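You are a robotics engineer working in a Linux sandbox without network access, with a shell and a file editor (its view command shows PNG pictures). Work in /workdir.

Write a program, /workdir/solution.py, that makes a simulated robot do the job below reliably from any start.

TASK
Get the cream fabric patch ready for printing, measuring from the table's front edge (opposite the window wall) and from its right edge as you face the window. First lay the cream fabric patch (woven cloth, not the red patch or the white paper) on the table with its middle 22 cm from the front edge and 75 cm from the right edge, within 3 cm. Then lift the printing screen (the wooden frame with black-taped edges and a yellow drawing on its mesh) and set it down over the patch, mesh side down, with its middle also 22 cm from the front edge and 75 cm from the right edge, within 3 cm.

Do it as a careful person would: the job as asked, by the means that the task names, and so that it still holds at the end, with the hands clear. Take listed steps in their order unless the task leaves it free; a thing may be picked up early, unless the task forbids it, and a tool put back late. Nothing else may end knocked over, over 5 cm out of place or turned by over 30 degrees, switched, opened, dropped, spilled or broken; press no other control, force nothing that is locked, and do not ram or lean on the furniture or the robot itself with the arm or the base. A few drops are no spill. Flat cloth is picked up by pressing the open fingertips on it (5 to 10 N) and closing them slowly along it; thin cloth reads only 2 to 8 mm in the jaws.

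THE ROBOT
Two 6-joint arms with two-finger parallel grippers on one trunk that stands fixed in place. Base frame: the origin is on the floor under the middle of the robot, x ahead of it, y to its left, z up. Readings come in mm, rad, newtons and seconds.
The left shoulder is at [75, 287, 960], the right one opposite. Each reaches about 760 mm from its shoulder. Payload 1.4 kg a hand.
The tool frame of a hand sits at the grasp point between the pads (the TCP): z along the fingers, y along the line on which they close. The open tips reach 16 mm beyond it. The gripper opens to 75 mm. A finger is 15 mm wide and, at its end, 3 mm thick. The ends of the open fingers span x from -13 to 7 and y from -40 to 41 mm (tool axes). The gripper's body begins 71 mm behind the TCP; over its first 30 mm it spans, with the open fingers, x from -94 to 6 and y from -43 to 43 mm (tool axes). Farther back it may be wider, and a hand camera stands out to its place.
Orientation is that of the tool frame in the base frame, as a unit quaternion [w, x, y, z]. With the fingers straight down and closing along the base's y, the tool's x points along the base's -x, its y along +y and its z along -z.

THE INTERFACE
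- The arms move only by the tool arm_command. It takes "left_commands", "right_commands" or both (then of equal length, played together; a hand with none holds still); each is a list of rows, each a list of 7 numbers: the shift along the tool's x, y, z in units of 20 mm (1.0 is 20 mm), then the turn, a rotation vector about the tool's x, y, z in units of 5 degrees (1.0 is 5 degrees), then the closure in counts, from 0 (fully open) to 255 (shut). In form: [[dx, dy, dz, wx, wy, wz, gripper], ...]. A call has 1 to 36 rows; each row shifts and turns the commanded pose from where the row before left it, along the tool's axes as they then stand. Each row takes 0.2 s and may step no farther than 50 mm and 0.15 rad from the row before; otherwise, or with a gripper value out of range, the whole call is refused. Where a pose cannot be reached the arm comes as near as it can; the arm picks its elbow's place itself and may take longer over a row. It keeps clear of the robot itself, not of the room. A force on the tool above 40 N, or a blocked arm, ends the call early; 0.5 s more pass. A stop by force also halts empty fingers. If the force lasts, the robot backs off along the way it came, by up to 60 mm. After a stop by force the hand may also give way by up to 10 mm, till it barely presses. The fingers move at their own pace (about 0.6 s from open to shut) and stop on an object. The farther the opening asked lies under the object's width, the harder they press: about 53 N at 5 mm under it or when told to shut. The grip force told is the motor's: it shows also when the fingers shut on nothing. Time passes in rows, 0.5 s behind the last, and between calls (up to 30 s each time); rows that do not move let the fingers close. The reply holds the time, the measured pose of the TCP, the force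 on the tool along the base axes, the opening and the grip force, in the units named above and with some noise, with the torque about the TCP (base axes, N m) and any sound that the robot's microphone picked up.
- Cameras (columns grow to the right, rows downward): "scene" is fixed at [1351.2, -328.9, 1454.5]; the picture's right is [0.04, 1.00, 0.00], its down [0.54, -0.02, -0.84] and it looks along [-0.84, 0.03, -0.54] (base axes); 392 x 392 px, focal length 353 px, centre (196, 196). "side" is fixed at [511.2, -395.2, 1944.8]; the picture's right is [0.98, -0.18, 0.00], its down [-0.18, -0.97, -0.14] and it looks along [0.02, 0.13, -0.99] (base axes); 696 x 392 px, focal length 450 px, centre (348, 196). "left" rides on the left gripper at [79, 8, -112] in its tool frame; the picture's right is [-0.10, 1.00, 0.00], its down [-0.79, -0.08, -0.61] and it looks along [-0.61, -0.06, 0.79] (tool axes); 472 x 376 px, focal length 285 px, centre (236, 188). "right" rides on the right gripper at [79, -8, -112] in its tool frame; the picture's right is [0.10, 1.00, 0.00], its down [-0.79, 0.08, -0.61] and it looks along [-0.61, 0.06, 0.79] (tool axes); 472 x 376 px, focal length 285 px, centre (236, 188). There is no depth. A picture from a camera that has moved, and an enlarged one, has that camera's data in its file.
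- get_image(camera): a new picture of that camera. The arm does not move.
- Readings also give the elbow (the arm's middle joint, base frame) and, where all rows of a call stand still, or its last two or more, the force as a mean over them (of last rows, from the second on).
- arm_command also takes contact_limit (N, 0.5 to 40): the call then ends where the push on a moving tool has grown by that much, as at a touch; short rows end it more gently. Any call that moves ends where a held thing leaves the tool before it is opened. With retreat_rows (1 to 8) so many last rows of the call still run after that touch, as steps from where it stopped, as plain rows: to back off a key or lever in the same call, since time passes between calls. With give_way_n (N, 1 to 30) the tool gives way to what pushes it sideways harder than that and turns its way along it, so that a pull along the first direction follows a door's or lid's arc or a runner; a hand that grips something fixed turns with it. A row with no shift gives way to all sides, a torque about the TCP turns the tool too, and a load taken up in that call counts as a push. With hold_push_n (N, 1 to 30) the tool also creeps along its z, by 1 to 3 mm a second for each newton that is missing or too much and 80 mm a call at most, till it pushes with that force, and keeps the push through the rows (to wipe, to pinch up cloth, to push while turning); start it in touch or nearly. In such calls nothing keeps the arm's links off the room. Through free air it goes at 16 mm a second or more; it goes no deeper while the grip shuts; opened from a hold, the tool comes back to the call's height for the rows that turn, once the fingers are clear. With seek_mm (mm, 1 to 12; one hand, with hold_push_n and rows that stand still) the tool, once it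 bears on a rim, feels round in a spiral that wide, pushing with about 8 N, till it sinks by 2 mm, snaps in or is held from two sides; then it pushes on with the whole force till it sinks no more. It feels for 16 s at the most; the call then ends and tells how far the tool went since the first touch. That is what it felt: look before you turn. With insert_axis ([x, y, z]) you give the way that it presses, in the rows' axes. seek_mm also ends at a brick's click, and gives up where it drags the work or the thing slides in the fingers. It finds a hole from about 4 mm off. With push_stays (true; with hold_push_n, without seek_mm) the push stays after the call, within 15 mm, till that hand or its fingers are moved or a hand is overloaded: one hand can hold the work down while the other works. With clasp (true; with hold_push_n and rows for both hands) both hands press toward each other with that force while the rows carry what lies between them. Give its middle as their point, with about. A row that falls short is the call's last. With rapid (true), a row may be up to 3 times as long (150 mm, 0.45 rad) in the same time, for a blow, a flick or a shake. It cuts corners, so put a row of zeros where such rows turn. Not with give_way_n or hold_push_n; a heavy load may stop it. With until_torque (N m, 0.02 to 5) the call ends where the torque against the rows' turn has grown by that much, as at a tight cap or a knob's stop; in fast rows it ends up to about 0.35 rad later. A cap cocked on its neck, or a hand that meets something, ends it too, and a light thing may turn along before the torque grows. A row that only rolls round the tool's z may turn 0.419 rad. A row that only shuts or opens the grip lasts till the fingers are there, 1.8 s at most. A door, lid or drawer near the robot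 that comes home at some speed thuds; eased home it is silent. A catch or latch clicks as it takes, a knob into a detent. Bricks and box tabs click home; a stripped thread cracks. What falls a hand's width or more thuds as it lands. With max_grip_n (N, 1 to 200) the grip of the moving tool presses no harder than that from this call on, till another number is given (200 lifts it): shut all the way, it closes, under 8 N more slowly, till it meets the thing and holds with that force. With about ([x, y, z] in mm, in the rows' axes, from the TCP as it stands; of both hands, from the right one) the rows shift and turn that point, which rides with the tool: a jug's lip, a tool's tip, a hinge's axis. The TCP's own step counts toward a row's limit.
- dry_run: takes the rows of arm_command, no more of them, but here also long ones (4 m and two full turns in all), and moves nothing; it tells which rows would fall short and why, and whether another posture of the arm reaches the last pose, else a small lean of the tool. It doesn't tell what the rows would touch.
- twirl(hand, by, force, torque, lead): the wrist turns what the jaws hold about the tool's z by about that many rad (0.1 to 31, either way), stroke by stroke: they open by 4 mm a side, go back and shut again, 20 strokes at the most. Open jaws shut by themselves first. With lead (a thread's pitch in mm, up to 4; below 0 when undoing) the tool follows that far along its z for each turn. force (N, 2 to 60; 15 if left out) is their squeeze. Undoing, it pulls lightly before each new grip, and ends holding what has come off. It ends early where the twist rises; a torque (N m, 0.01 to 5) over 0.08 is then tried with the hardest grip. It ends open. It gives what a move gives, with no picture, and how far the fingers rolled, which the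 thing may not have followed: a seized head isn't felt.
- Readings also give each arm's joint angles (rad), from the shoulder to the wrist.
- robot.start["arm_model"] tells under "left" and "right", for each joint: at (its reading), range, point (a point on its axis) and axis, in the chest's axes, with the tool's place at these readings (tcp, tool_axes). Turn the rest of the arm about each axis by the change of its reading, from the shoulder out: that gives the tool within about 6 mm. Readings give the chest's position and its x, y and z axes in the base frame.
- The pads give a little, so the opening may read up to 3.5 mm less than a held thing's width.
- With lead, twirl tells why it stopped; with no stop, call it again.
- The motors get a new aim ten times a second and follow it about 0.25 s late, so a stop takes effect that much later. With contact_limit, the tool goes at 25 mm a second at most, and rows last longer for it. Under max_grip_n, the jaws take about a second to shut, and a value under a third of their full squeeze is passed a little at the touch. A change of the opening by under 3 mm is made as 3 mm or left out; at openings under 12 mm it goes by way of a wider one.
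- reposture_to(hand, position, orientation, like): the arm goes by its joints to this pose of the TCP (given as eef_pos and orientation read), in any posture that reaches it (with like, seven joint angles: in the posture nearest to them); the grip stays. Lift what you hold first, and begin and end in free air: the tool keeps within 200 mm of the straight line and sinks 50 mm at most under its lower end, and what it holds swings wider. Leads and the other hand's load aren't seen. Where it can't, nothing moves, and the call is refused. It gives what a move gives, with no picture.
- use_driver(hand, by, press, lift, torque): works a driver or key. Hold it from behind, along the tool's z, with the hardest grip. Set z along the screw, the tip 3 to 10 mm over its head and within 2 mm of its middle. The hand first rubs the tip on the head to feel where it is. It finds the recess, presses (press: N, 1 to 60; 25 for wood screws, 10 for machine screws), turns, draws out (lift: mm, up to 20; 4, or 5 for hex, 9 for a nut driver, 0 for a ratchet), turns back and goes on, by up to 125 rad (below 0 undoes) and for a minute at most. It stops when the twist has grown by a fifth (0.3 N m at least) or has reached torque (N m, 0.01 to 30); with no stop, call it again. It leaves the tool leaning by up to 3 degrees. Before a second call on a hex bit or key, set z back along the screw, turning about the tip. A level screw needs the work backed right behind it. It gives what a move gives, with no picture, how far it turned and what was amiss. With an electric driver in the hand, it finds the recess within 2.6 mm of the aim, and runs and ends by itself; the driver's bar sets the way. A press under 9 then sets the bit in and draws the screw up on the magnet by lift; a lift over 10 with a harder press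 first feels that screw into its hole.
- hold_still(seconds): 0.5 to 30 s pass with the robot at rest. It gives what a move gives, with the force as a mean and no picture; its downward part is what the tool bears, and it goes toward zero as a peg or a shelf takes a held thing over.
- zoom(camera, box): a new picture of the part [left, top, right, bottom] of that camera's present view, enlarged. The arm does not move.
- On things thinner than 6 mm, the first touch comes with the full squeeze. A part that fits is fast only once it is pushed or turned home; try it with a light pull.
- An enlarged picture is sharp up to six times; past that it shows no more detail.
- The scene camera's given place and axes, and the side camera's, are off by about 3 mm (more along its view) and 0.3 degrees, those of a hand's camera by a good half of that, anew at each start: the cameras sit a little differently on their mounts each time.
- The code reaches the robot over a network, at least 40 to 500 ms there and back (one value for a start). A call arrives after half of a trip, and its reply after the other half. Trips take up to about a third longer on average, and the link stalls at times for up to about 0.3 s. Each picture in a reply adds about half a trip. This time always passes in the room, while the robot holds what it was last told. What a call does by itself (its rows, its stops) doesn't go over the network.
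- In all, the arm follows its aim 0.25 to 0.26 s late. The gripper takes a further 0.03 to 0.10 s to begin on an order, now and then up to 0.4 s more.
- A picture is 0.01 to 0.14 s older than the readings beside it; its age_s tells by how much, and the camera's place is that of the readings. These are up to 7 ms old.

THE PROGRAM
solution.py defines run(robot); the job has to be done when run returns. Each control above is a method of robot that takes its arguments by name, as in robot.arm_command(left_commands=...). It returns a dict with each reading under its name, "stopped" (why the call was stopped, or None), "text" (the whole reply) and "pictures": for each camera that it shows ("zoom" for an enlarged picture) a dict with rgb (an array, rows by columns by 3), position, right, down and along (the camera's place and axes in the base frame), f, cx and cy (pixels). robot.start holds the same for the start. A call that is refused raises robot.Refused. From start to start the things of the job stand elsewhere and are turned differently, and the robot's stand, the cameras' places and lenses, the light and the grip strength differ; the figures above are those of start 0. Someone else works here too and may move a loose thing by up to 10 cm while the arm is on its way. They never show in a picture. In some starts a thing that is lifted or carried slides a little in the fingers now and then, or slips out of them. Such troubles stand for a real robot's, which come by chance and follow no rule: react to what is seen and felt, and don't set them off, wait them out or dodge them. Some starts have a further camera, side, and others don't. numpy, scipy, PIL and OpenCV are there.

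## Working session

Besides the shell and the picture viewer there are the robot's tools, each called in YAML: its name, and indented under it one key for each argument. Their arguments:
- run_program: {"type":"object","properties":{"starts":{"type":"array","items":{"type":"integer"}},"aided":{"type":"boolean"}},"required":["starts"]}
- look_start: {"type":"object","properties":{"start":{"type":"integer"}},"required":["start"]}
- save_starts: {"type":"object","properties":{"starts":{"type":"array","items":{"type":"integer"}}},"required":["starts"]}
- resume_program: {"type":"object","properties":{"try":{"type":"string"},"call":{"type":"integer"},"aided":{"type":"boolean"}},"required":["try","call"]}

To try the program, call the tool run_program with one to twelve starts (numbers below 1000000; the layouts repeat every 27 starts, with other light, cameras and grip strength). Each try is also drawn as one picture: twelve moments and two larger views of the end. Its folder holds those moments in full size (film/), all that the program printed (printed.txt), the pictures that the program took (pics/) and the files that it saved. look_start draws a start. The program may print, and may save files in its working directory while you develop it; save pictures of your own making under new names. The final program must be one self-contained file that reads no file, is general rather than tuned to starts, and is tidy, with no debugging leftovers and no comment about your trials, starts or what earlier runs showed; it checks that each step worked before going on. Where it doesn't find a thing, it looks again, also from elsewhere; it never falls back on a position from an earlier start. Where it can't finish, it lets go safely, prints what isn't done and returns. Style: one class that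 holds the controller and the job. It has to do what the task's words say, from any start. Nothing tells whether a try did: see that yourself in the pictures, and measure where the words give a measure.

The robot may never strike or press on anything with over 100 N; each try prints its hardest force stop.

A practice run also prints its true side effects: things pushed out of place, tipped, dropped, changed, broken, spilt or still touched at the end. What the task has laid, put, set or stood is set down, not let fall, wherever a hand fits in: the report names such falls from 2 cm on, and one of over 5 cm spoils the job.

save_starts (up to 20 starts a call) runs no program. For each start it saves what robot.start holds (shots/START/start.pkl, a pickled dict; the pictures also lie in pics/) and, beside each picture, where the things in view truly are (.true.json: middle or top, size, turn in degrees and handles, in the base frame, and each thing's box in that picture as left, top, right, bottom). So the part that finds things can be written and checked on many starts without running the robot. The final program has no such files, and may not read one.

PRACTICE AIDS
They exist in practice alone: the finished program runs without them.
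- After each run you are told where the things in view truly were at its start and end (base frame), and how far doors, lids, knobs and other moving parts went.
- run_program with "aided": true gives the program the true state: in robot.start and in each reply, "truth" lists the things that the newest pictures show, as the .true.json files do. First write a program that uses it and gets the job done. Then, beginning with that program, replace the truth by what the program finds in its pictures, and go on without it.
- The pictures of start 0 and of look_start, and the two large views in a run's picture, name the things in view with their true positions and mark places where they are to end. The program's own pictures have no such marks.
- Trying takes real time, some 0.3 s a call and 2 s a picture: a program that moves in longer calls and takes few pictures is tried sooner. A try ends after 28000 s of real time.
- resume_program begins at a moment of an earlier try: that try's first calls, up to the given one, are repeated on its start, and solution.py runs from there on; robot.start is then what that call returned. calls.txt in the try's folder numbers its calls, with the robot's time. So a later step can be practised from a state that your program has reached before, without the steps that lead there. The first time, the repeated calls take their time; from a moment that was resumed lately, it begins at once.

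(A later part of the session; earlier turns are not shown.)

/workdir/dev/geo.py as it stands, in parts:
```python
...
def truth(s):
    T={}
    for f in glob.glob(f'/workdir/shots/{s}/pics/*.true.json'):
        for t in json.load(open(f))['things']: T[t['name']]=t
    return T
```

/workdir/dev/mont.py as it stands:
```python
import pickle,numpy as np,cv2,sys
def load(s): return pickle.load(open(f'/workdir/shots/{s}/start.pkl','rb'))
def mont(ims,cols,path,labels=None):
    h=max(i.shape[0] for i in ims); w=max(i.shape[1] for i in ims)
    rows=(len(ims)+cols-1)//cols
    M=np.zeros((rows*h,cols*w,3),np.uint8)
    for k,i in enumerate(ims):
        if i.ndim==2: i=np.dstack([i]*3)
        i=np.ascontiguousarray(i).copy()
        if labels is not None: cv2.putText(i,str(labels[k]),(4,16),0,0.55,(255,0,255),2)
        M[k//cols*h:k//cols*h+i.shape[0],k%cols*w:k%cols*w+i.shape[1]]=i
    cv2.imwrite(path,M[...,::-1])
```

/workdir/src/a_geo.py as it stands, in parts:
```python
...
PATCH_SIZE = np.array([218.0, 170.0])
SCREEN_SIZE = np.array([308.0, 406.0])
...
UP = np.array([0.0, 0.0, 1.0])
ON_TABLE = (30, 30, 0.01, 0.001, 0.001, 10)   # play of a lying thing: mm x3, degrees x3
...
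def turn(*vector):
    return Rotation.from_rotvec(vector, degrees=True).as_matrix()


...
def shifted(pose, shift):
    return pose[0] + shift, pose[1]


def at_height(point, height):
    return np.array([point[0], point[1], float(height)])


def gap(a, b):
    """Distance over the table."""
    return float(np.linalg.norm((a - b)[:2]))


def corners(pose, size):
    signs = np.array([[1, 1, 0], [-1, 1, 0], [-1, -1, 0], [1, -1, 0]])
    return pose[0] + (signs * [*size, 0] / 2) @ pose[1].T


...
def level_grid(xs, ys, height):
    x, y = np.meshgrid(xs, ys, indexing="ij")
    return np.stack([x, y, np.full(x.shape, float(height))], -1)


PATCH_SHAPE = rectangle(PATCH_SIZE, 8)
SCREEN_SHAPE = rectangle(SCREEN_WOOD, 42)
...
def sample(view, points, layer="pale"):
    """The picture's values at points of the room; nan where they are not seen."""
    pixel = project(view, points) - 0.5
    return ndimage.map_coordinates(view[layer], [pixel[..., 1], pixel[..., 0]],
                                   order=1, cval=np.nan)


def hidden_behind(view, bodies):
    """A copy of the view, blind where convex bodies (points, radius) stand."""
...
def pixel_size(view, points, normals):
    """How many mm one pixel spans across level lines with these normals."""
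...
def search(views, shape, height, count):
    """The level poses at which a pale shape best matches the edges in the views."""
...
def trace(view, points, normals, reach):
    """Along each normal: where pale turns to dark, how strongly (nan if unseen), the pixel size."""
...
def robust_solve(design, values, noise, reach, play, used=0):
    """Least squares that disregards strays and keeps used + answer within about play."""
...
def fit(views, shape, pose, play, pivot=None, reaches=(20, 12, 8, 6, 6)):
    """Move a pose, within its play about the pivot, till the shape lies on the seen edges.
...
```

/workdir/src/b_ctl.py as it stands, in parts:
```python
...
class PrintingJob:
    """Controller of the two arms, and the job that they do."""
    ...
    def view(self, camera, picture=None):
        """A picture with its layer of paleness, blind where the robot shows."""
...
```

run_program:
  starts: [0,1,2,3,4,5]
  aided: true

```text
start 0: the program ran to its end; ended at 42 s after 23 calls; force stops 0; side effects: none; picture: runs/010_start0/film.png
truly, at the start (base frame, mm): fabric patch middle [501.0, 171.0, 851.0], its own corners [[387.0, 90.0, 851.0], [605.0, 79.0, 851.0], [614.0, 249.0, 851.0], [396.0, 259.0, 851.0]], 100% lying open; work table middle [1015.0, 4.0, 425.0], turned -90.0 degrees; printing screen middle [618.0, -456.0, 859.0], turned -90.0 degrees
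truly, at the end (base frame, mm): fabric patch middle [577.0, -12.0, 851.0], its own corners [[461.0, -85.0, 851.0], [673.0, -108.0, 851.0], [692.0, 60.0, 851.0], [477.0, 80.0, 851.0]], 100% lying open; work table middle [1015.0, 4.0, 425.0], turned -90.0 degrees; printing screen middle [618.0, -456.0, 859.0], turned -90.0 degrees; long tape strip middle [689.0, 335.0, 857.0], its own corners [[659.0, 473.0, 860.0], [672.0, 199.0, 883.0], [719.0, 199.0, 874.0], [707.0, 474.0, 864.0]], 100% lying open; short tape strip middle [746.0, 270.0, 855.0], its own corners [[737.0, 326.0, 851.0], [732.0, 217.0, 866.0], [756.0, 216.0, 863.0], [761.0, 324.0, 852.0]], 100% lying open; release paper middle [735.0, 335.0, 859.0], its own corners [[645.0, 486.0, 863.0], [660.0, 184.0, 893.0], [826.0, 184.0, 862.0], [813.0, 486.0, 887.0]], 100% lying open; short tape strip middle [788.0, 270.0, 852.0], its own corners [[768.0, 322.0, 852.0], [786.0, 215.0, 860.0], [809.0, 218.0, 857.0], [791.0, 326.0, 852.0]], 100% lying open; jar lid middle [880.0, 115.0, 936.0], turned -100.0 degrees; cloth tape roll middle [855.0, -15.0, 874.0], turned -90.0 degrees; ink jar middle [880.0, 115.0, 895.0], turned -100.0 degrees
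yaw -3 screen [618.0, -456.0, 859.0] yaw 0.0 tilt 0 z [850.0, 868.0]
skew [ 4.9 -0.6 -2.4] [5.4 1.2 6.4]
  #7[10.1] move<<module> l p=[509.6 153.3 872. ] dp=[16.3 -5.8 27. ] dR=[-2.  -4.8 -0.1] F=[-3.9  1.5  6.8] M=[-0.01, 0.12, 0.1] w=74.9 gf=0.0  
  #8[16.8] grip<<module> l p=[513.5 153.  871.9] dp=[20.2 -6.1 26.9] dR=[-1.8 -5.7 -0.2] F=[-4.2  0.   4.3] M=[-0.01, -0.05, 0.01] w=2.3 gf=52.7  
  #9 get_image left patch [515.0, 157.0, 858.0] open 0.71 top 886.0 yaw 6 screen [618.0, -456.0, 859.0] yaw 0.0 tilt 0 z [850.0, 868.0]
  #10[20.5] move<<module> l p=[491.5 158.8 896.5] dp=[-1.8 -0.3 -8.5] dR=[-0.1  1.1 -0.2] F=[ 0.1 -0.7 -3.1] M=[-0.04, -0.04, 0.0] w=2.3 gf=53.3  
  #11 zoom scene patch [492.0, 163.0, 864.0] open 0.68 top 898.0 yaw -2 screen [618.0, -456.0, 859.0] yaw 0.0 tilt 0 z [850.0, 868.0]
  #12 zoom side patch [492.0, 163.0, 864.0] open 0.68 top 898.0 yaw -1 screen [618.0, -456.0, 859.0] yaw 0.0 tilt 0 z [850.0, 868.0]
  #13[25.8] move<<module> l p=[565.4 -18.2 909.9] dp=[2.  1.2 4.9] dR=[-0.4 -0.5 -0.4] F=[-9.3  6.  -2.5] M=[-0.05, -0.06, -0.08] w=2.3 gf=53.1  
  #14 zoom scene patch [565.0, -6.0, 869.0] open 0.52 top 910.0 yaw -8 screen [618.0, -456.0, 859.0] yaw 0.0 tilt 0 z [850.0, 868.0]
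  #15 zoom side patch [565.0, -6.0, 869.0] open 0.52 top 910.0 yaw -8 screen [618.0, -456.0, 859.0] yaw 0.0 tilt 0 z [850.0, 868.0]
  #16[30.6] move<<module> l p=[577.6 -26.8 873.5] dp=[14.2 -7.4 28.5] dR=[-2.4 -3.9 -0.4] F=[ 8.3 -4.5  5.5] M=[0.06, 0.1, -0.03] w=2.3 gf=53.4  
  #17 get_image left patch [580.0, -13.0, 857.0] open 0.62 top 888.0 yaw -15 screen [618.0, -456.0, 859.0] yaw 0.0 tilt 0 z [850.0, 868.0]
  #18[35.1] grip<<module> l p=[579.4 -27.1 873.5] dp=[16.  -7.7 28.5] dR=[-2.6 -4.4  0. ] F=[0.4 0.5 3.4] M=[-0.11, 0.04, -0.08] w=74.9 gf=0.0  
  #19 get_image left patch [585.0, -15.0, 851.0] open 0.97 top 865.0 yaw -4 screen [618.0, -456.0, 859.0] yaw 0.0 tilt 0 z [850.0, 868.0]
  #20[38.2] move<<module> l p=[565.9 -18.1 925.6] dp=[2.5 1.3 5.6] dR=[-0.3 -0.6  0. ] F=[-9.   6.9 -2.4] M=[-0.05, -0.04, 0.0] w=74.9 gf=0.1  
  #21[40.3] move<<module> l p=[444.6  99.2 977.5] dp=[ 1.2 -1.4 -2.5] dR=[0.4 0.4 0.3] F=[ 5.6 -4.1  1.9] M=[0.06, -0.01, 0.1] w=74.9 gf=0.0  
  #22 zoom scene patch [577.0, -12.0, 851.0] open 1.0 top 860.0 yaw -6 screen [618.0, -456.0, 859.0] yaw 0.0 tilt 0 z [850.0, 868.0]
  #23 zoom side patch [577.0, -12.0, 851.0] open 1.0 top 860.0 yaw -6 screen [618.0, -456.0, 859.0] yaw 0.0 tilt 0 z [850.0, 868.0]
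goal [570. -12. 851.]

start 1: the program ran to its end; ended at 38 s after 23 calls; force stops 0; side effects: none; picture: runs/010_start1/film.png
truly, at the start (base frame, mm): fabric patch middle [501.0, 171.0, 851.0], its own corners [[387.0, 90.0, 851.0], [605.0, 79.0, 851.0], [614.0, 249.0, 851.0], [396.0, 259.0, 851.0]], 100% lying open; work table middle [1015.0, 4.0, 425.0], turned -90.0 degrees; printing screen middle [493.0, -386.0, 859.0], turned -90.0 degrees
truly, at the end (base frame, mm): fabric patch middle [585.0, 0.0, 851.0], its own corners [[457.0, -39.0, 851.0], [655.0, -117.0, 851.0], [712.0, 42.0, 851.0], [507.0, 111.0, 851.0]], 99% lying open; work table middle [1015.0, 4.0, 425.0], turned -90.0 degrees; printing screen middle [493.0, -386.0, 859.0], turned -90.0 degrees; long tape strip middle [689.0, 335.0, 857.0], its own corners [[659.0, 473.0, 860.0], [672.0, 199.0, 883.0], [719.0, 199.0, 874.0], [707.0, 474.0, 864.0]], 100% lying open; short tape strip middle [746.0, 270.0, 855.0], its own corners [[737.0, 326.0, 851.0], [732.0, 217.0, 866.0], [756.0, 216.0, 863.0], [761.0, 324.0, 852.0]], 100% lying open; release paper middle [735.0, 335.0, 859.0], its own corners [[645.0, 486.0, 863.0], [660.0, 184.0, 893.0], [826.0, 184.0, 862.0], [813.0, 486.0, 887.0]], 100% lying open; short tape strip middle [788.0, 270.0, 852.0], its own corners [[768.0, 322.0, 852.0], [786.0, 215.0, 860.0], [809.0, 218.0, 857.0], [791.0, 326.0, 852.0]], 100% lying open; cloth tape roll middle [855.0, -15.0, 874.0], turned -90.0 degrees; jar lid middle [880.0, 115.0, 936.0], turned -100.0 degrees
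3 screen [493.0, -386.0, 859.0] yaw 0.0 tilt 0 z [850.0, 868.0]
skew [-1.8 -0.3  5. ] [ 5.8 -1.6 -1.2]
  #7[7.9] move<<module> l p=[505.9 155.8 864.6] dp=[10.  -3.9 19.6] dR=[-0.8 -2.9  0.4] F=[-1.8  1.1  4.7] M=[0.01, 0.13, 0.02] w=40.0 gf=0.0  
  #8[10.4] grip<<module> l p=[507.2 154.4 864.7] dp=[11.3 -5.3 19.7] dR=[-1.3 -3.2 -0.1] F=[-1.5  0.3  4.8] M=[0.04, 0.05, 0.05] w=1.8 gf=56.1  
  #9 get_image left patch [509.0, 157.0, 853.0] open 0.83 top 871.0 yaw 0 screen [493.0, -386.0, 859.0] yaw 0.0 tilt 0 z [850.0, 868.0]
  #10[13.6] move<<module> l p=[493.  158.8 896. ] dp=[-2.9 -0.9 -9. ] dR=[ 0.1  1.1 -0.2] F=[ 0.   0.5 -2.1] M=[-0.03, -0.05, -0.05] w=1.8 gf=55.5  
  #11 zoom scene patch [494.0, 159.0, 860.0] open 0.77 top 892.0 yaw -6 screen [493.0, -386.0, 859.0] yaw 0.0 tilt 0 z [850.0, 868.0]
  #12 zoom side patch [494.0, 159.0, 860.0] open 0.77 top 892.0 yaw -6 screen [493.0, -386.0, 859.0] yaw 0.0 tilt 0 z [850.0, 868.0]
  #13[18.4] move<<module> l p=[568.7 -25.  906.5] dp=[2.4 0.3 1.5] dR=[-0.5 -0.3 -0.2] F=[ 7.9 -4.  -0.5] M=[0.01, 0.08, -0.1] w=1.8 gf=55.6  
  #14 zoom scene patch [564.0, -24.0, 860.0] open 0.68 top 897.0 yaw -16 screen [493.0, -386.0, 859.0] yaw 0.0 tilt 0 z [850.0, 868.0]
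  #15 zoom side patch [564.0, -24.0, 860.0] open 0.68 top 897.0 yaw -16 screen [493.0, -386.0, 859.0] yaw 0.0 tilt 0 z [850.0, 868.0]
  #16[22.1] move<<module> l p=[576.5 -30.2 867. ] dp=[10.2 -4.9 22. ] dR=[-2.2 -2.9 -0. ] F=[ 1.5 -1.3  4.2] M=[-0.04, 0.03, 0.0] w=1.8 gf=56.5  
  #17 get_image left patch [575.0, -25.0, 853.0] open 0.77 top 866.0 yaw -22 screen [493.0, -386.0, 859.0] yaw 0.0 tilt 0 z [850.0, 868.0]
  #18[32.8] grip<<module> l p=[577.6 -31.6 867.5] dp=[11.3 -6.3 22.5] dR=[-2.3 -3.4 -0.1] F=[ 3.6 -3.5  4.1] M=[0.11, 0.0, 0.03] w=75.0 gf=0.1  
  #19 get_image left patch [588.0, -3.0, 852.0] open 0.98 top 865.0 yaw -21 screen [493.0, -386.0, 859.0] yaw 0.0 tilt 0 z [850.0, 868.0]
  #20[35.3] move<<module> l p=[567.  -24.3 925. ] dp=[0.7 1.  5. ] dR=[-0.7 -1.  -0.1] F=[-0.2 -0.6  0.8] M=[-0.05, -0.01, -0.03] w=75.0 gf=0.0  
  #21[37.2] move<<module> l p=[444.2  94.9 972.6] dp=[-2.1  0.2 -7.4] dR=[0.4 0.5 0.2] F=[ 4.3 -2.   1.1] M=[0.06, 0.05, 0.04] w=75.0 gf=0.0  
  #22 zoom scene patch [585.0, 0.0, 851.0] open 0.99 top 863.0 yaw -20 screen [493.0, -386.0, 859.0] yaw 0.0 tilt 0 z [850.0, 868.0]
  #23 zoom side patch [585.0, 0.0, 851.0] open 0.99 top 863.0 yaw -20 screen [493.0, -386.0, 859.0] yaw 0.0 tilt 0 z [850.0, 868.0]
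goal [570. -12. 851.]

start 2: the program ran to its end; ended at 32 s after 23 calls; force stops 0; side effects: none; picture: runs/010_start2/film.png
truly, at the start (base frame, mm): fabric patch middle [451.0, 221.0, 851.0], its own corners [[337.0, 140.0, 851.0], [555.0, 129.0, 851.0], [564.0, 299.0, 851.0], [346.0, 309.0, 851.0]], 100% lying open; work table middle [965.0, 54.0, 425.0], turned -90.0 degrees; printing screen middle [622.0, -327.0, 859.0], turned -90.0 degrees; long tape strip middle [639.0, 385.0, 857.0], its own corners [[609.0, 523.0, 860.0], [622.0, 249.0, 883.0], [669.0, 249.0, 874.0], [657.0, 524.0, 864.0]], 100% lying open
truly, at the end (base frame, mm): fabric patch middle [503.0, 58.0, 855.0], its own corners [[432.0, -36.0, 851.0], [631.0, 46.0, 851.0], [529.0, 181.0, 851.0], [397.0, 70.0, 851.0]], 79% lying open; work table middle [965.0, 54.0, 425.0], turned -90.0 degrees; printing screen middle [622.0, -327.0, 859.0], turned -90.0 degrees; long tape strip middle [639.0, 385.0, 857.0], its own corners [[609.0, 523.0, 860.0], [622.0, 249.0, 883.0], [669.0, 249.0, 874.0], [657.0, 524.0, 864.0]], 100% lying open; short tape strip middle [696.0, 320.0, 855.0], its own corners [[687.0, 376.0, 851.0], [682.0, 267.0, 866.0], [706.0, 266.0, 863.0], [711.0, 374.0, 852.0]], 100% lying open; release paper middle [685.0, 385.0, 859.0], its own corners [[595.0, 536.0, 863.0], [610.0, 234.0, 893.0], [776.0, 234.0, 862.0], [763.0, 536.0, 887.0]], 100% lying open
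-3 screen [622.0, -327.0, 859.0] yaw 0.0 tilt 0 z [850.0, 868.0]
skew [ 3.3  2.6 -1.2] [ 3.2 -7.2 -0.4]
  #7[6.9] move<<module> l p=[398.2 175.  871. ] dp=[ 8.7 -3.4 26. ] dR=[-0.9 -2.6  0.1] F=[-0.4  0.1 14.7] M=[0.12, 0.24, 0.02] w=75.0 gf=0.0  
  #8[12.5] grip<<module> l p=[411.  169.9 872.1] dp=[21.5 -8.5 27.1] dR=[-2.1 -5.7  0.2] F=[-1.1  0.2 10.4] M=[0.07, 0.1, 0.03] w=2.2 gf=49.9  
  #9 get_image left patch [464.0, 193.0, 855.0] open 0.68 top 889.0 yaw -11 screen [622.0, -327.0, 859.0] yaw 0.0 tilt 0 z [850.0, 868.0]
  #10[15.5] move<<module> l p=[387.8 178.5 898.8] dp=[-1.7  0.1 -6.2] dR=[0.3 0.9 0.1] F=[ 0.2 -0.5 -2.6] M=[-0.09, -0.06, 0.03] w=2.2 gf=50.1  
  #11 zoom scene patch [434.0, 199.0, 861.0] open 0.67 top 902.0 yaw -13 screen [622.0, -327.0, 859.0] yaw 0.0 tilt 0 z [850.0, 868.0]
  #12 zoom side patch [434.0, 199.0, 861.0] open 0.67 top 902.0 yaw -13 screen [622.0, -327.0, 859.0] yaw 0.0 tilt 0 z [850.0, 868.0]
  #13[19.8] move<<module> l p=[460.5  -5.2 910.2] dp=[-0.4  0.9  5.2] dR=[-0.6 -0.3 -0.3] F=[-9.1  7.5 -3.5] M=[-0.04, 0.0, -0.07] w=2.2 gf=50.3  
  #14 zoom scene patch [486.0, 40.0, 865.0] open 0.59 top 911.0 yaw 25 screen [622.0, -327.0, 859.0] yaw 0.0 tilt 0 z [850.0, 868.0]
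  #15 zoom side patch [486.0, 40.0, 865.0] open 0.59 top 911.0 yaw 25 screen [622.0, -327.0, 859.0] yaw 0.0 tilt 0 z [850.0, 868.0]
  #16[23.3] move<<module> l p=[466.4  -9.8 873.1] dp=[ 5.5 -3.7 28.1] dR=[-1.8 -2.1 -0.2] F=[ 5.1 -4.2  9.3] M=[0.12, 0.11, -0.02] w=2.2 gf=50.4  
  #17 get_image left patch [494.0, 40.0, 857.0] open 0.61 top 886.0 yaw 24 screen [622.0, -327.0, 859.0] yaw 0.0 tilt 0 z [850.0, 868.0]
  #18[27.3] grip<<module> l p=[466.4  -9.1 875.7] dp=[ 5.5 -3.  30.7] dR=[-2.  -2.1 -0.2] F=[-4.   2.7  0.1] M=[0.01, -0.03, -0.04] w=74.8 gf=0.0  
  #19 get_image left patch [505.0, 55.0, 855.0] open 0.76 top 887.0 yaw 31 screen [622.0, -327.0, 859.0] yaw 0.0 tilt 0 z [850.0, 868.0]
  #20[29.7] move<<module> l p=[460.2  -4.7 924.5] dp=[-0.7  1.4  4.5] dR=[-0.3 -0.4 -0.2] F=[-0.6  0.1 -0.9] M=[-0.02, 0.0, -0.03] w=74.8 gf=0.1  
  #21[31.5] move<<module> l p=[341.6 114.1 980. ] dp=[0.7 0.2 0. ] dR=[0.4 0.2 0.2] F=[ 5.3 -5.6  2.3] M=[-0.03, -0.08, 0.1] w=74.8 gf=0.1  
  #22 zoom scene patch [503.0, 58.0, 855.0] open 0.79 top 883.0 yaw 30 screen [622.0, -327.0, 859.0] yaw 0.0 tilt 0 z [850.0, 868.0]
  #23 zoom side patch [503.0, 58.0, 855.0] open 0.79 top 883.0 yaw 30 screen [622.0, -327.0, 859.0] yaw 0.0 tilt 0 z [850.0, 868.0]
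goal [520.  38. 851.]

start 3: the program ran to its end; ended at 46 s after 23 calls; force stops 0; side effects: none; picture: runs/010_start3/film.png
truly, at the start (base frame, mm): fabric patch middle [451.0, 221.0, 851.0], its own corners [[337.0, 140.0, 851.0], [555.0, 129.0, 851.0], [564.0, 299.0, 851.0], [346.0, 309.0, 851.0]], 100% lying open; work table middle [965.0, 54.0, 425.0], turned -90.0 degrees; printing screen middle [558.0, -384.0, 859.0], turned -90.0 degrees; long tape strip middle [639.0, 385.0, 857.0], its own corners [[609.0, 523.0, 860.0], [622.0, 249.0, 883.0], [669.0, 249.0, 874.0], [657.0, 525.0, 864.0]], 100% lying open
truly, at the end (base frame, mm): fabric patch middle [487.0, 38.0, 853.0], its own corners [[406.0, -52.0, 860.0], [610.0, 5.0, 851.0], [539.0, 159.0, 851.0], [370.0, 27.0, 851.0]], 86% lying open; work table middle [965.0, 54.0, 425.0], turned -90.0 degrees; printing screen middle [558.0, -384.0, 859.0], turned -90.0 degrees; long tape strip middle [639.0, 385.0, 857.0], its own corners [[609.0, 523.0, 860.0], [622.0, 249.0, 883.0], [669.0, 249.0, 874.0], [657.0, 525.0, 864.0]], 100% lying open; short tape strip middle [696.0, 320.0, 855.0], its own corners [[687.0, 376.0, 851.0], [682.0, 267.0, 866.0], [706.0, 266.0, 863.0], [711.0, 374.0, 852.0]], 100% lying open
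n [558.0, -384.0, 859.0] yaw 0.0 tilt 0 z [850.0, 868.0]
skew [-3.  -1.1  2.6] [ 0.5  0.5 -1.7]
  #7[10.4] move<<module> l p=[393.6 180.8 867. ] dp=[ 3.4 -1.6 22. ] dR=[-1.1 -0.9  0.1] F=[ 0.9  0.4 14.4] M=[-0.21, 0.19, -0.07] w=40.0 gf=0.0  
  #8[14.0] grip<<module> l p=[397.8 176.5 866.6] dp=[ 7.6 -5.9 21.6] dR=[-2.  -2.3 -0.2] F=[-4.   1.2 10.4] M=[-0.12, 0.0, -0.02] w=1.9 gf=56.4  
  #9 get_image left patch [444.0, 204.0, 852.0] open 0.91 top 868.0 yaw -2 screen [558.0, -384.0, 859.0] yaw 0.0 tilt 0 z [850.0, 868.0]
  #10[17.9] move<<module> l p=[387.6 182.3 898.3] dp=[-2.6 -0.1 -6.7] dR=[-0.1  1.4  0. ] F=[ 4.1 -1.1 -1.5] M=[-0.05, -0.08, 0.03] w=1.9 gf=56.8  
  #11 zoom scene patch [435.0, 204.0, 858.0] open 0.86 top 891.0 yaw -8 screen [558.0, -384.0, 859.0] yaw 0.0 tilt 0 z [850.0, 868.0]
  #12 zoom side patch [435.0, 204.0, 858.0] open 0.86 top 891.0 yaw -8 screen [558.0, -384.0, 859.0] yaw 0.0 tilt 0 z [850.0, 868.0]
  #13[23.7] move<<module> l p=[459.8   2.1 909. ] dp=[0.8 0.2 4. ] dR=[-0.4  0.1 -0.3] F=[-8.7  7.7 -2. ] M=[-0.06, -0.02, -0.06] w=1.9 gf=56.4  
  #14 zoom scene patch [481.0, 38.0, 862.0] open 0.75 top 905.0 yaw 25 screen [558.0, -384.0, 859.0] yaw 0.0 tilt 0 z [850.0, 868.0]
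  #15 zoom side patch [481.0, 38.0, 862.0] open 0.75 top 905.0 yaw 25 screen [558.0, -384.0, 859.0] yaw 0.0 tilt 0 z [850.0, 868.0]
  #16[28.7] move<<module> l p=[459.8   1.2 869.3] dp=[ 0.8 -0.7 24.3] dR=[-0.7 -0.4 -0.3] F=[ 5.7 -4.1 12.6] M=[0.04, 0.16, -0.03] w=1.9 gf=56.1  
  #17 get_image left patch [483.0, 36.0, 855.0] open 0.78 top 878.0 yaw 30 screen [558.0, -384.0, 859.0] yaw 0.0 tilt 0 z [850.0, 868.0]
  #18[38.3] grip<<module> l p=[465.7  -4.4 869. ] dp=[ 6.7 -6.3 24. ] dR=[-2.2 -2.2 -0.1] F=[-3.4  2.2  5.8] M=[-0.1, 0.12, 0.05] w=74.7 gf=0.0  
  #19 get_image left patch [489.0, 38.0, 854.0] open 0.83 top 874.0 yaw 28 screen [558.0, -384.0, 859.0] yaw 0.0 tilt 0 z [850.0, 868.0]
  #20[41.6] move<<module> l p=[461.1   0.4 923.6] dp=[ 2.1 -1.5  3.6] dR=[-0.7 -0.2 -0.1] F=[-2.   2.5 -0.1] M=[-0.04, -0.02, -0.05] w=75.1 gf=0.0  
  #21[43.9] move<<module> l p=[342.5 119.3 976.7] dp=[ 3.5 -2.6 -3.3] dR=[ 0.2 -0.   0.2] F=[ 4.8 -5.4  2.4] M=[0.04, 0.0, 0.04] w=75.1 gf=0.1  
  #22 zoom scene patch [487.0, 38.0, 853.0] open 0.86 top 873.0 yaw 27 screen [558.0, -384.0, 859.0] yaw 0.0 tilt 0 z [850.0, 868.0]
  #23 zoom side patch [487.0, 38.0, 853.0] open 0.86 top 873.0 yaw 27 screen [558.0, -384.0, 859.0] yaw 0.0 tilt 0 z [850.0, 868.0]
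goal [520.  38. 851.]

start 4: the program ran to its end; ended at 30 s after 23 calls; force stops 0; side effects: none; picture: runs/010_start4/film.png
truly, at the start (base frame, mm): fabric patch middle [501.0, 221.0, 851.0], its own corners [[387.0, 140.0, 851.0], [605.0, 129.0, 851.0], [614.0, 299.0, 851.0], [396.0, 309.0, 851.0]], 100% lying open; work table middle [1015.0, 54.0, 425.0], turned -90.0 degrees; printing screen middle [584.0, -418.0, 859.0], turned -90.0 degrees
truly, at the end (base frame, mm): fabric patch middle [538.0, 92.0, 856.0], its own corners [[478.0, -17.0, 865.0], [655.0, 101.0, 851.0], [528.0, 210.0, 851.0], [465.0, 88.0, 851.0]], 70% lying open; work table middle [1015.0, 54.0, 425.0], turned -90.0 degrees; printing screen middle [584.0, -418.0, 859.0], turned -90.0 degrees; release paper middle [735.0, 385.0, 859.0], its own corners [[645.0, 536.0, 863.0], [660.0, 234.0, 893.0], [826.0, 234.0, 862.0], [813.0, 536.0, 887.0]], 100% lying open
 screen [584.0, -418.0, 859.0] yaw 0.0 tilt 0 z [850.0, 868.0]
skew [-1.1  0.7  2.7] [-6.6  7.   1.5]
  #7[6.7] move<<module> l p=[449.1 222.  867.7] dp=[12.5 -2.2 22.7] dR=[-0.8 -3.1 -0.1] F=[ 1.2  1.  10.2] M=[-0.12, 0.2, -0.05] w=50.0 gf=0.1  
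  #8[11.0] grip<<module> l p=[456.  220.1 867.9] dp=[19.4 -4.1 22.9] dR=[-1.2 -5.2  0.1] F=[-0.2  1.   9.1] M=[-0.02, 0.11, -0.02] w=1.8 gf=51.4  
  #9 get_image left patch [514.0, 217.0, 853.0] open 0.84 top 873.0 yaw -5 screen [584.0, -418.0, 859.0] yaw 0.0 tilt 0 z [850.0, 868.0]
  #10[13.9] move<<module> l p=[434.  225.6 897.6] dp=[-2.6  1.4 -7.4] dR=[0.1 0.9 0.2] F=[-0.7  0.6 -2.1] M=[-0.05, -0.06, 0.02] w=1.8 gf=51.2  
  #11 zoom scene patch [488.0, 219.0, 859.0] open 0.81 top 896.0 yaw -7 screen [584.0, -418.0, 859.0] yaw 0.0 tilt 0 z [850.0, 868.0]
  #12 zoom side patch [488.0, 219.0, 859.0] open 0.81 top 896.0 yaw -7 screen [584.0, -418.0, 859.0] yaw 0.0 tilt 0 z [850.0, 868.0]
  #13[17.9] move<<module> l p=[503.3  49.8 908.7] dp=[1.3 1.6 3.7] dR=[-0.2 -0.4  0. ] F=[-8.5  5.8 -2.3] M=[-0.04, -0.04, -0.04] w=1.8 gf=50.9  
  #14 zoom scene patch [528.0, 88.0, 864.0] open 0.58 top 904.0 yaw 38 screen [584.0, -418.0, 859.0] yaw 0.0 tilt 0 z [850.0, 868.0]
  #15 zoom side patch [528.0, 88.0, 864.0] open 0.58 top 904.0 yaw 38 screen [584.0, -418.0, 859.0] yaw 0.0 tilt 0 z [850.0, 868.0]
  #16[21.3] move<<module> l p=[511.9  44.5 870.2] dp=[ 9.9 -3.7 25.2] dR=[-1.8 -3.   0.1] F=[ 1.5 -2.4  7.8] M=[-0.03, 0.02, 0.01] w=1.8 gf=51.5  
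  #17 get_image left patch [534.0, 78.0, 856.0] open 0.64 top 886.0 yaw 43 screen [584.0, -418.0, 859.0] yaw 0.0 tilt 0 z [850.0, 868.0]
  #18[25.3] grip<<module> l p=[513.8  41.8 870. ] dp=[11.8 -6.4 25. ] dR=[-2.2 -3.6  0. ] F=[-3.   1.6  3.5] M=[0.15, -0.04, 0.03] w=74.4 gf=0.0  
  #19 get_image left patch [542.0, 89.0, 856.0] open 0.65 top 886.0 yaw 47 screen [584.0, -418.0, 859.0] yaw 0.0 tilt 0 z [850.0, 868.0]
  #20[27.7] move<<module> l p=[503.2  48.5 925. ] dp=[1.2 0.3 5. ] dR=[-0.1 -0.3 -0.1] F=[-8.5  4.7 -2.8] M=[-0.01, -0.06, -0.01] w=74.6 gf=0.1  
  #21[29.5] move<<module> l p=[383.9 164.6 978.7] dp=[ 1.9 -3.6 -1.3] dR=[-0.  -0.3  0.1] F=[ 5.4 -3.3  2. ] M=[0.03, -0.08, 0.04] w=74.6 gf=0.1  
  #22 zoom scene patch [538.0, 92.0, 856.0] open 0.7 top 882.0 yaw 45 screen [584.0, -418.0, 859.0] yaw 0.0 tilt 0 z [850.0, 868.0]
  #23 zoom side patch [538.0, 92.0, 856.0] open 0.7 top 882.0 yaw 45 screen [584.0, -418.0, 859.0] yaw 0.0 tilt 0 z [850.0, 868.0]
goal [570.  38. 851.]

start 5: the program ran to its end; ended at 34 s after 23 calls; force stops 0; side effects: none; picture: runs/010_start5/film.png
truly, at the start (base frame, mm): fabric patch middle [501.0, 171.0, 851.0], its own corners [[387.0, 90.0, 851.0], [605.0, 79.0, 851.0], [614.0, 249.0, 851.0], [396.0, 259.0, 851.0]], 100% lying open; work table middle [1015.0, 4.0, 425.0], turned -90.0 degrees; printing screen middle [612.0, -491.0, 859.0], turned -90.0 degrees
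truly, at the end (base frame, mm): fabric patch middle [499.0, 164.0, 851.0], its own corners [[373.0, 111.0, 851.0], [583.0, 55.0, 851.0], [622.0, 221.0, 851.0], [414.0, 268.0, 851.0]], 100% lying open; work table middle [1015.0, 4.0, 425.0], turned -90.0 degrees; printing screen middle [612.0, -491.0, 859.0], turned -90.0 degrees; long tape strip middle [689.0, 335.0, 857.0], its own corners [[659.0, 473.0, 860.0], [672.0, 199.0, 883.0], [719.0, 199.0, 874.0], [707.0, 474.0, 864.0]], 100% lying open; short tape strip middle [746.0, 270.0, 855.0], its own corners [[737.0, 326.0, 851.0], [732.0, 217.0, 866.0], [756.0, 216.0, 863.0], [761.0, 324.0, 852.0]], 100% lying open; release paper middle [735.0, 335.0, 859.0], its own corners [[645.0, 486.0, 863.0], [660.0, 184.0, 893.0], [826.0, 184.0, 862.0], [813.0, 486.0, 887.0]], 100% lying open; short tape strip middle [788.0, 270.0, 852.0], its own corners [[768.0, 322.0, 852.0], [786.0, 215.0, 860.0], [809.0, 218.0, 857.0], [791.0, 326.0, 852.0]], 100% lying open
 screen [612.0, -491.0, 859.0] yaw 0.0 tilt 0 z [850.0, 868.0]
skew [3.3 2.  1.8] [-2.9 -0.9  5.3]
  #7[7.9] move<<module> l p=[452.2 162.  872.4] dp=[17.8 -4.1 27.4] dR=[-1.5 -4.7  0.1] F=[-1.4  1.3 10.8] M=[0.02, 0.14, 0.01] w=25.1 gf=0.1  
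  #8[10.4] grip<<module> l p=[454.7 159.5 872.7] dp=[20.3 -6.6 27.7] dR=[-2.  -5.5 -0.1] F=[-2.2  0.9  7.9] M=[0.08, 0.13, 0.01] w=0.0 gf=43.3  
  #9 get_image left patch [516.0, 161.0, 852.0] open 0.93 top 867.0 yaw -8 screen [612.0, -491.0, 859.0] yaw 0.0 tilt 0 z [850.0, 868.0]
  #10[13.7] move<<module> l p=[431.6 167.2 898.6] dp=[-2.8  1.1 -6.4] dR=[ 0.  1. -0.] F=[ 2.5 -0.6 -1.7] M=[-0.07, -0.06, 0.04] w=0.0 gf=42.9  
  #11 zoom scene patch [499.0, 164.0, 851.0] open 1.0 top 858.0 yaw -14 screen [612.0, -491.0, 859.0] yaw 0.0 tilt 0 z [850.0, 868.0]
  #12 zoom side patch [499.0, 164.0, 851.0] open 1.0 top 858.0 yaw -14 screen [612.0, -491.0, 859.0] yaw 0.0 tilt 0 z [850.0, 868.0]
  #13[18.2] move<<module> l p=[504.2  -8.2 910.2] dp=[1.4 2.6 5.2] dR=[-0.6 -0.5 -0.2] F=[-6.3  5.4 -1.6] M=[-0.01, -0.04, -0.04] w=0.0 gf=43.1  
  #14 zoom scene patch [499.0, 164.0, 851.0] open 1.0 top 858.0 yaw -14 screen [612.0, -491.0, 859.0] yaw 0.0 tilt 0 z [850.0, 868.0]
  #15 zoom side patch [499.0, 164.0, 851.0] open 1.0 top 858.0 yaw -14 screen [612.0, -491.0, 859.0] yaw 0.0 tilt 0 z [850.0, 868.0]
  #16[22.2] move<<module> l p=[504.3  -9.5 871.4] dp=[ 1.5  1.3 26.4] dR=[-0.7 -0.7 -0.2] F=[ 2.5 -1.6  9.5] M=[0.12, 0.1, -0.03] w=0.0 gf=42.5  
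  #17 get_image left patch [499.0, 164.0, 851.0] open 1.0 top 858.0 yaw -14 screen [612.0, -491.0, 859.0] yaw 0.0 tilt 0 z [850.0, 868.0]
  #18[28.2] grip<<module> l p=[516.2   8.6 873.5] dp=[13.4 19.4 28.5] dR=[ 1.9 -3.   1.7] F=[-1.3  4.4  7.6] M=[0.06, 0.19, -0.11] w=74.5 gf=0.2  
  #19 get_image left patch [499.0, 164.0, 851.0] open 1.0 top 858.0 yaw -14 screen [612.0, -491.0, 859.0] yaw 0.0 tilt 0 z [850.0, 868.0]
  #20[30.9] move<<module> l p=[504.5  -6.4 922.2] dp=[1.7 4.4 2.2] dR=[-0.1 -0.4  0.2] F=[-7.1  4.6 -2.6] M=[-0.01, -0.11, 0.02] w=75.0 gf=0.0  
  #21[32.8] move<<module> l p=[385.4 108.7 980.4] dp=[ 2.6 -0.5  0.4] dR=[-0.1 -0.   0.3] F=[ 4.  -3.6  1.9] M=[0.03, -0.04, 0.05] w=75.0 gf=0.0  
  #22 zoom scene patch [499.0, 164.0, 851.0] open 1.0 top 858.0 yaw -14 screen [612.0, -491.0, 859.0] yaw 0.0 tilt 0 z [850.0, 868.0]
  #23 zoom side patch [499.0, 164.0, 851.0] open 1.0 top 858.0 yaw -14 screen [612.0, -491.0, 859.0] yaw 0.0 tilt 0 z [850.0, 868.0]
goal [570. -12. 851.]
```

```bash
cd /workdir && python3 - <<'E'
s=open('src/a_geo.py').read()
s+='''
def moved_view(view, seen, true):
    """The view from where its camera must be, if a thing seen at one pose truly has the other."""
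    rotation = true[1] @ seen[1].T
    axes = {key: rotation @ view[key] for key in ("right", "down", "along")}
    return dict(view, position=true[0] + rotation @ (view["position"] - seen[0]), **axes)


def evenly_pale(views, pose, size):
    """The share of a rectangle's seen inside that is about as pale as its palest part."""
    inside = level_grid(*(np.linspace(-s / 2 + 15, s / 2 - 15, 16) for s in size), 0)
    values = [sample(view, pose[0] + inside @ pose[1].T) for view in views]
    values = [v[np.isfinite(v)] for v in values if np.isfinite(v).sum() > 20]
    return np.mean(np.concatenate([v > np.percentile(v, 90) - 0.35 for v in values])) if values else 0


def cloth_corners(views, pose):
    """The corners of the patch, each side fitted by itself, and the share of the outline that fits."""
    points, normals = PATCH_SHAPE
    lines, agreeing, seen = [], 0, 0
    for normal in np.array([[1.0, 0, 0], [0, 1, 0], [-1, 0, 0], [0, -1, 0]]):
        side, tangent = points[normals @ normal > 0.5], np.cross(UP, normal)
        design, line = np.c_[np.ones(len(side)), side @ tangent], np.zeros(2)
        outward = np.tile(pose[1] @ normal, (len(side), 1))
        for reach in (30, 15, 8):
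            here = pose[0] + (side + np.outer(design @ line, normal)) @ pose[1].T
            offset, contrast, size = np.hstack([trace(view, here, outward, reach) for view in views])
            clear, rows = contrast > 0.1, np.tile(design, (len(views), 1))
            step = robust_solve(rows[clear], offset[clear], np.hypot(size / 2, 1)[clear],
                                reach, (20, 0.2), line)
            line += step
        agreeing += np.sum(clear & (np.abs(offset - rows @ step) < np.maximum(6, size)))
        seen += np.isfinite(contrast).sum()
        lines.append([*(normal - line[1] * tangent)[:2], side[0] @ normal + line[0]])
    pairs = np.stack([lines, np.roll(lines, -1, 0)], 1)
    meeting = np.linalg.solve(pairs[..., :2], pairs[..., 2:])[..., 0]
    return pose[0] + meeting @ pose[1][:, :2].T, agreeing / max(seen, 1)


def first_edge(view, origin, headings, span, depth):
    """The first long straight step of brightness on the way from the origin along a heading.

    Returns its distance from the origin, its heading and a weight, or None.
    """
    distances, along = np.arange(0, depth, 2.0), np.arange(*span, 4.0)
    along = along[:len(along) // 8 * 8]
    quality, strength = [], []
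    for heading in headings:
        normal, tangent, _ = turn(0, 0, heading).T
        grid = origin + distances[:, None, None] * normal + along[:, None] * tangent
        size = np.clip(pixel_size(view, grid, normal), 1, 10)[..., None]
        rises = np.diff([sample(view, grid + k * size * normal) for k in (-3.6, -1.2, 1.2, 3.6)], axis=0)
        step = rises[1] - (rises[0] + rises[2]) / 2
        pieces = np.abs((step * (step * rises[1] > 0)).reshape(len(distances), -1, 8).mean(-1))
        count = np.isfinite(pieces).sum(1)
        quality.append(np.nansum(pieces ** 2 / (pieces ** 2 + 0.04 ** 2), 1) / (count + 2) * (count > 3))
        strength.append(np.nansum(np.sqrt(pieces), 1))
    quality, strength = np.array(quality), np.array(strength)
    hits = np.flatnonzero(quality.max(0) > 0.47)
    if not len(hits):
        return None
    near = slice(hits[0], hits[0] + 12)
    row, column = np.unravel_index(strength[:, near].argmax(), strength[:, near].shape)
    distance, normal = distances[near][column], turn(0, 0, headings[row])[:, 0]
    error = np.linalg.norm(origin + distance * normal - view["position"]) ** 2 / (view["position"] - origin)[2]
    return distance, headings[row], (quality[row, near][column] / error) ** 2

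'''
open('src/a_geo.py','w').write(s)
E
cat > dev/t7.py <<'E'
import sys,os,time; sys.path.insert(0,'dev')
from mont import *; from geo import truth
exec(open('src/a_geo.py').read()); exec(open('src/b_ctl.py').read())
np.set_printoptions(precision=2,suppress=True,linewidth=220)
S=sorted(int(x) for x in os.listdir('shots'))
class Fake:
    def __init__(s,d): s.start=d
out={}
for s in S:
    d=load(s); T=truth(s); j=PrintingJob(Fake(d)); t=T['work table']['centre']; goal=np.array([t[0]-665+220,t[1]-766+750])
    for cams in(['scene'],['side'],['scene','side']):
        t0=time.time()
        V=[j.view(c,d['pictures'][c]) for c in cams]
        sc,pose=search(V,SCREEN_SHAPE,868,1)[0]
        pose,m=fit(V,SCREEN_SHAPE,pose,ON_TABLE)
        p2,m2=fit(V,SCREEN_SHAPE,pose,(30,30,12,.001,.001,10),reaches=(8,6,6))
        row=[s,sc,m]
        for scr in(pose,p2):
            z=scr[0][2]-18
            body=[(np.vstack([corners(scr,SCREEN_SIZE),corners(shifted(scr,-18*UP),SCREEN_SIZE)]),14)]
            W=[hidden_behind(v,body) for v in V]
            if scr is pose:
                C=search(W,PATCH_SHAPE,z+1,6); L=[]
                for q,c in C:
                    c,mm=fit(W,PATCH_SHAPE,c,ON_TABLE); L.append((gap(c[0],np.array(T['fabric patch']['centre'])),q,mm,evenly_pale(W,c,PATCH_SIZE),c))
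                L.sort(key=lambda l:l[0]); pat=L[0][4]; oth=max((l for l in L[1:] if l[0]>60),key=lambda l:l[1]*l[2]*l[3]**2)
                cc,ag=cloth_corners(W,pat)
                prow=[s,*L[0][:4],*oth[:4],cv2.contourArea(cc[:,:2].astype(np.float32))/218/170,ag]
            W=[hidden_behind(v,[(corners(pat,PATCH_SIZE),12)]) for v in W]
            o=at_height((scr[0]+pat[0])/2,z)
            F=[first_edge(v,o,np.arange(174,186.1,1),(-600,600),450) for v in W]; F=np.array([f for f in F if f])
            if not len(F): print(s,cams,'nofront'); row+=[np.nan]*5; continue
            dist,head=np.average(F[:,:2],0,F[:,2]); n=turn(0,0,head)[:,0]
            o2=o+(dist-220)*n; tn=turn(0,0,head+90)[:,0]; o2=o2+tn*((scr[0]-o2)@tn)
            Rr=[first_edge(v,o2,head+90+np.arange(-1,1.1,.5),(-210,420),700) for v in W]; Rr=np.array([f for f in Rr if f])
            g=o2+tn*(np.average(Rr[:,0],0,Rr[:,2])-750) if len(Rr) else o2*[1,np.nan,1]
            row+=[*(g[:2]-goal),*(g[:2]-goal-(scr[0]-T['printing screen']['centre'])[:2]),head-180]
        out.setdefault(tuple(cams),[]).append((row+[p2[0][2]-868,time.time()-t0],prow))
pickle.dump(out,open('dev/t7.pkl','wb'))
for k,v in out.items():
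    a=np.array([r[0] for r in v]); b=np.array([r[1] for r in v])
    print(k,'score match | gx gy relx rely head | same, measured height | dz t')
    for nm,f in(('mean',np.nanmean),('sd',np.nanstd),('min',np.nanmin),('max',np.nanmax)): print('  ',nm,f(a,0)[1:])
    print('  noright',a[np.isnan(a[:,4]),0].astype(int).tolist(),'bad',[(int(r[0]),r[3:5].round().tolist()) for r in a if np.nanmax(np.abs(r[3:5]))>18])
    print('  patch err q m even | other | area agree')
    for nm,f in(('mean',np.nanmean),('min',np.nanmin),('max',np.nanmax)): print('  ',nm,f(b,0)[1:])
    sc=b[:,2]*b[:,3]*b[:,4]**2; so=b[:,6]*b[:,7]*b[:,8]**2; print('  ',np.sort(sc)[:6],np.sort(so)[-6:],(sc-so).min())
E
time python3 dev/t7.py
```

```text
Traceback (most recent call last):
  File "/workdir/dev/t7.py", line 36, in <module>
    g=o2+tn*(np.average(Rr[:,0],0,Rr[:,2])-750) if len(Rr) else o2*[1,np.nan,1]
             ~~~~~~~~~~^^^^^^^^^^^^^^^^^^^
ZeroDivisionError: Weights sum to zero, can't be normalized

real	7m19.529s
user	7m10.408s
sys	0m5.778s
```

```bash
cd /workdir && python3 - <<'E'
s=open('src/a_geo.py').read()
i=s.index('def first_edge')
s=s[:i]+'''def first_edge(view, origin, heading, leeway, span, depth):
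    """The first long straight step of brightness on the way from the origin along a heading.

    The step may lie askew by leeway degrees and is sought over the span across the way.
    Returns its distance from the origin, the heading square to it and a weight, or None.
    """
    normal, tangent, _ = turn(0, 0, heading).T
    distances = np.arange(0, depth, 2.0)
    pieces = np.arange(*span, 32.0)
    grid = (origin + distances[:, None, None, None] * normal
            + (pieces[:, None] + np.arange(-14, 15, 4))[..., None] * tangent)
    size = np.clip(pixel_size(view, grid[:, :, 4:5], normal), 1, 10)[..., None]
    rises = np.diff([sample(view, grid + k * size * normal) for k in (-3.6, -1.2, 1.2, 3.6)], axis=0)
    steps = rises[1] - (rises[0] + rises[2]) / 2
    steps = np.abs((steps * (steps * rises[1] > 0)).mean(-1))
    slants = np.arange(-leeway, leeway + 0.1, 0.25)
    rows = (distances[:, None] - np.tan(np.radians(slants))[:, None, None] * pieces) / 2
    lines = ndimage.map_coordinates(steps, np.broadcast_arrays(rows, np.arange(len(pieces))),
                                    order=0, cval=np.nan)
    count = np.isfinite(lines).sum(-1)
    quality = np.nansum(lines ** 2 / (lines ** 2 + 0.04 ** 2), -1) / (count + 2) * (count > 3)
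    hits = np.flatnonzero(quality.max(0) > 0.47)
    if not len(hits):
        return None
    strength = np.nansum(np.sqrt(lines), -1) * (quality > 0.47)
    strength[:, hits[0] + 12:] = 0
    best = np.unravel_index(strength.argmax(), strength.shape)
    ray = view["position"] - origin - distances[best[1]] * normal
    return distances[best[1]], heading + slants[best[0]], (quality[best] * ray[2] / (ray @ ray)) ** 2

'''
open('src/a_geo.py','w').write(s)
s=open('dev/t7.py').read()
s=s.replace("np.arange(174,186.1,1)","180,6").replace("head+90+np.arange(-1,1.1,.5)","head+90,1").replace("for s in S:","for s in S[int(sys.argv[1])::int(sys.argv[2])]:").replace("for cams in(['scene'],['side'],['scene','side'])","for cams in(['scene'],['scene','side'])")
open('dev/t7.py','w').write(s)
E
export OMP_NUM_THREADS=1 OPENBLAS_NUM_THREADS=1; time python3 dev/t7.py 0 1
```

```text
('scene',) score match | gx gy relx rely head | same, measured height | dz t
   mean [ 0.84  0.96 84.96  3.93 85.81  0.6  -1.22 91.03 10.16 90.57  6.01 -0.93  1.74  1.14]
   sd [ 0.02  0.08 78.76 20.21 79.23 20.05  3.56 77.54 32.08 78.38 32.91  3.68  4.5   0.04]
   min [  0.79   0.52  -4.85 -39.39  -5.01 -29.63  -6.    -1.03 -11.97  -6.68 -17.03  -6.   -13.6    1.05]
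   max [  0.87   1.   240.45 107.8  244.37 110.53   6.   239.18 203.33 244.77 200.69   6.    12.25   1.23]
  noright [2, 4, 6, 8, 9, 11, 15, 27, 29, 33, 35, 36, 37, 38, 39, 41, 48, 51, 1007, 1008, 50011] bad [(0, [184.0, 10.0]), (2, [212.0, nan]), (3, [186.0, -5.0]), (5, [38.0, -2.0]), (8, [195.0, nan]), (9, [174.0, nan]), (10, [36.0, 19.0]), (11, [45.0, nan]), (12, [183.0, 3.0]), (13, [35.0, -6.0]), (15, [240.0, nan]), (16, [130.0, 82.0]), (18, [62.0, -12.0]), (19, [47.0, 17.0]), (20, [149.0, -14.0]), (22, [142.0, 3.0]), (23, [48.0, 12.0]), (24, [35.0, -3.0]), (25, [41.0, -15.0]), (26, [182.0, 12.0]), (27, [206.0, nan]), (28, [81.0, -39.0]), (30, [185.0, 9.0]), (31, [33.0, 3.0]), (32, [184.0, -1.0]), (33, [198.0, nan]), (35, [183.0, nan]), (36, [190.0, nan]), (37, [196.0, nan]), (38, [35.0, nan]), (39, [240.0, nan]), (40, [184.0, 21.0]), (42, [163.0, 8.0]), (43, [51.0, -16.0]), (46, [145.0, 6.0]), (47, [156.0, -16.0]), (49, [40.0, 15.0]), (50, [36.0, -9.0]), (51, [23.0, nan]), (57, [191.0, 8.0]), (58, [176.0, 15.0]), (59, [40.0, 108.0]), (1001, [50.0, -0.0]), (1002, [45.0, -7.0]), (1003, [52.0, 6.0]), (1004, [58.0, 17.0]), (1006, [143.0, 5.0]), (1007, [21.0, nan]), (1008, [183.0, nan]), (1009, [206.0, -3.0]), (50010, [38.0, 3.0]), (50011, [37.0, nan]), (50012, [50.0, 3.0]), (50013, [30.0, -5.0]), (50014, [30.0, -11.0]), (700015, [189.0, 9.0]), (700016, [32.0, -4.0]), (700017, [38.0, -6.0]), (700018, [55.0, -12.0]), (999019, [176.0, 3.0])]
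  patch err q m even | other | area agree
   mean [  6.33   0.7    0.98   1.   542.65   0.37   0.53   0.9    1.01   0.99]
   min [ 0.23  0.54  0.77  0.76 60.97  0.25  0.23  0.49  0.98  0.85]
   max [  16.19    0.82    1.      1.   1220.34    0.6     0.91    1.      1.07    1.  ]
   [0.34 0.44 0.48 0.49 0.53 0.53] [0.29 0.3  0.3  0.3  0.37 0.37] -0.03316910815481505
('scene', 'side') score match | gx gy relx rely head | same, measured height | dz t
   mean [ 0.82  0.79 23.75  4.76 24.63  2.44 -0.38 24.65  2.71 25.41  0.31 -0.39  0.7   1.3 ]
   sd [ 0.04  0.14 29.44 38.23 29.43 37.81  1.22 30.41 11.68 30.28 12.16  1.45  4.69  0.04]
   min [  0.61   0.5  -85.88 -11.1  -84.24 -10.6   -5.37 -96.83 -14.35 -94.47 -12.86  -5.18  -9.98   1.21]
   max [  0.86   0.99  91.74 336.16  91.62 330.67   4.11 104.89  90.59 105.59  91.23   4.46  11.26   1.43]
  noright [8, 38, 51] bad [(0, [24.0, 4.0]), (2, [75.0, 1.0]), (3, [31.0, -4.0]), (8, [48.0, nan]), (9, [61.0, 1.0]), (10, [37.0, 7.0]), (12, [75.0, 0.0]), (14, [26.0, 3.0]), (15, [73.0, -2.0]), (16, [29.0, -5.0]), (20, [47.0, 1.0]), (22, [22.0, 336.0]), (23, [29.0, 5.0]), (26, [36.0, 3.0]), (27, [34.0, 2.0]), (28, [92.0, -6.0]), (30, [78.0, 3.0]), (31, [48.0, 3.0]), (32, [32.0, 3.0]), (33, [27.0, 11.0]), (35, [66.0, 1.0]), (36, [52.0, -1.0]), (37, [25.0, -6.0]), (38, [-86.0, nan]), (39, [22.0, 6.0]), (40, [38.0, 4.0]), (42, [64.0, 5.0]), (43, [33.0, -11.0]), (44, [25.0, 0.0]), (47, [83.0, -2.0]), (49, [44.0, 1.0]), (50, [69.0, -1.0]), (55, [21.0, 6.0]), (57, [82.0, 7.0]), (58, [30.0, 1.0]), (1000, [-83.0, 2.0]), (1001, [42.0, 5.0]), (1002, [30.0, 1.0]), (1003, [49.0, 6.0]), (1006, [29.0, -4.0]), (1008, [20.0, -4.0]), (1009, [27.0, 10.0]), (50010, [25.0, 4.0]), (700015, [32.0, 2.0]), (999019, [20.0, -1.0])]
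  patch err q m even | other | area agree
   mean [  4.23   0.73   0.79   1.   390.32   0.49   0.59   0.68   1.01   0.88]
   min [ 0.23  0.53  0.38  0.87 61.29  0.27  0.26  0.44  0.95  0.56]
   max [  11.87    0.8     1.      1.   1220.34    0.64    0.91    1.      1.08    1.  ]
   [0.24 0.28 0.3  0.32 0.33 0.37] [0.26 0.3  0.32 0.32 0.36 0.41] -0.004012535058491196
real	3m15.798s
user	3m11.433s
sys	0m3.432s
```

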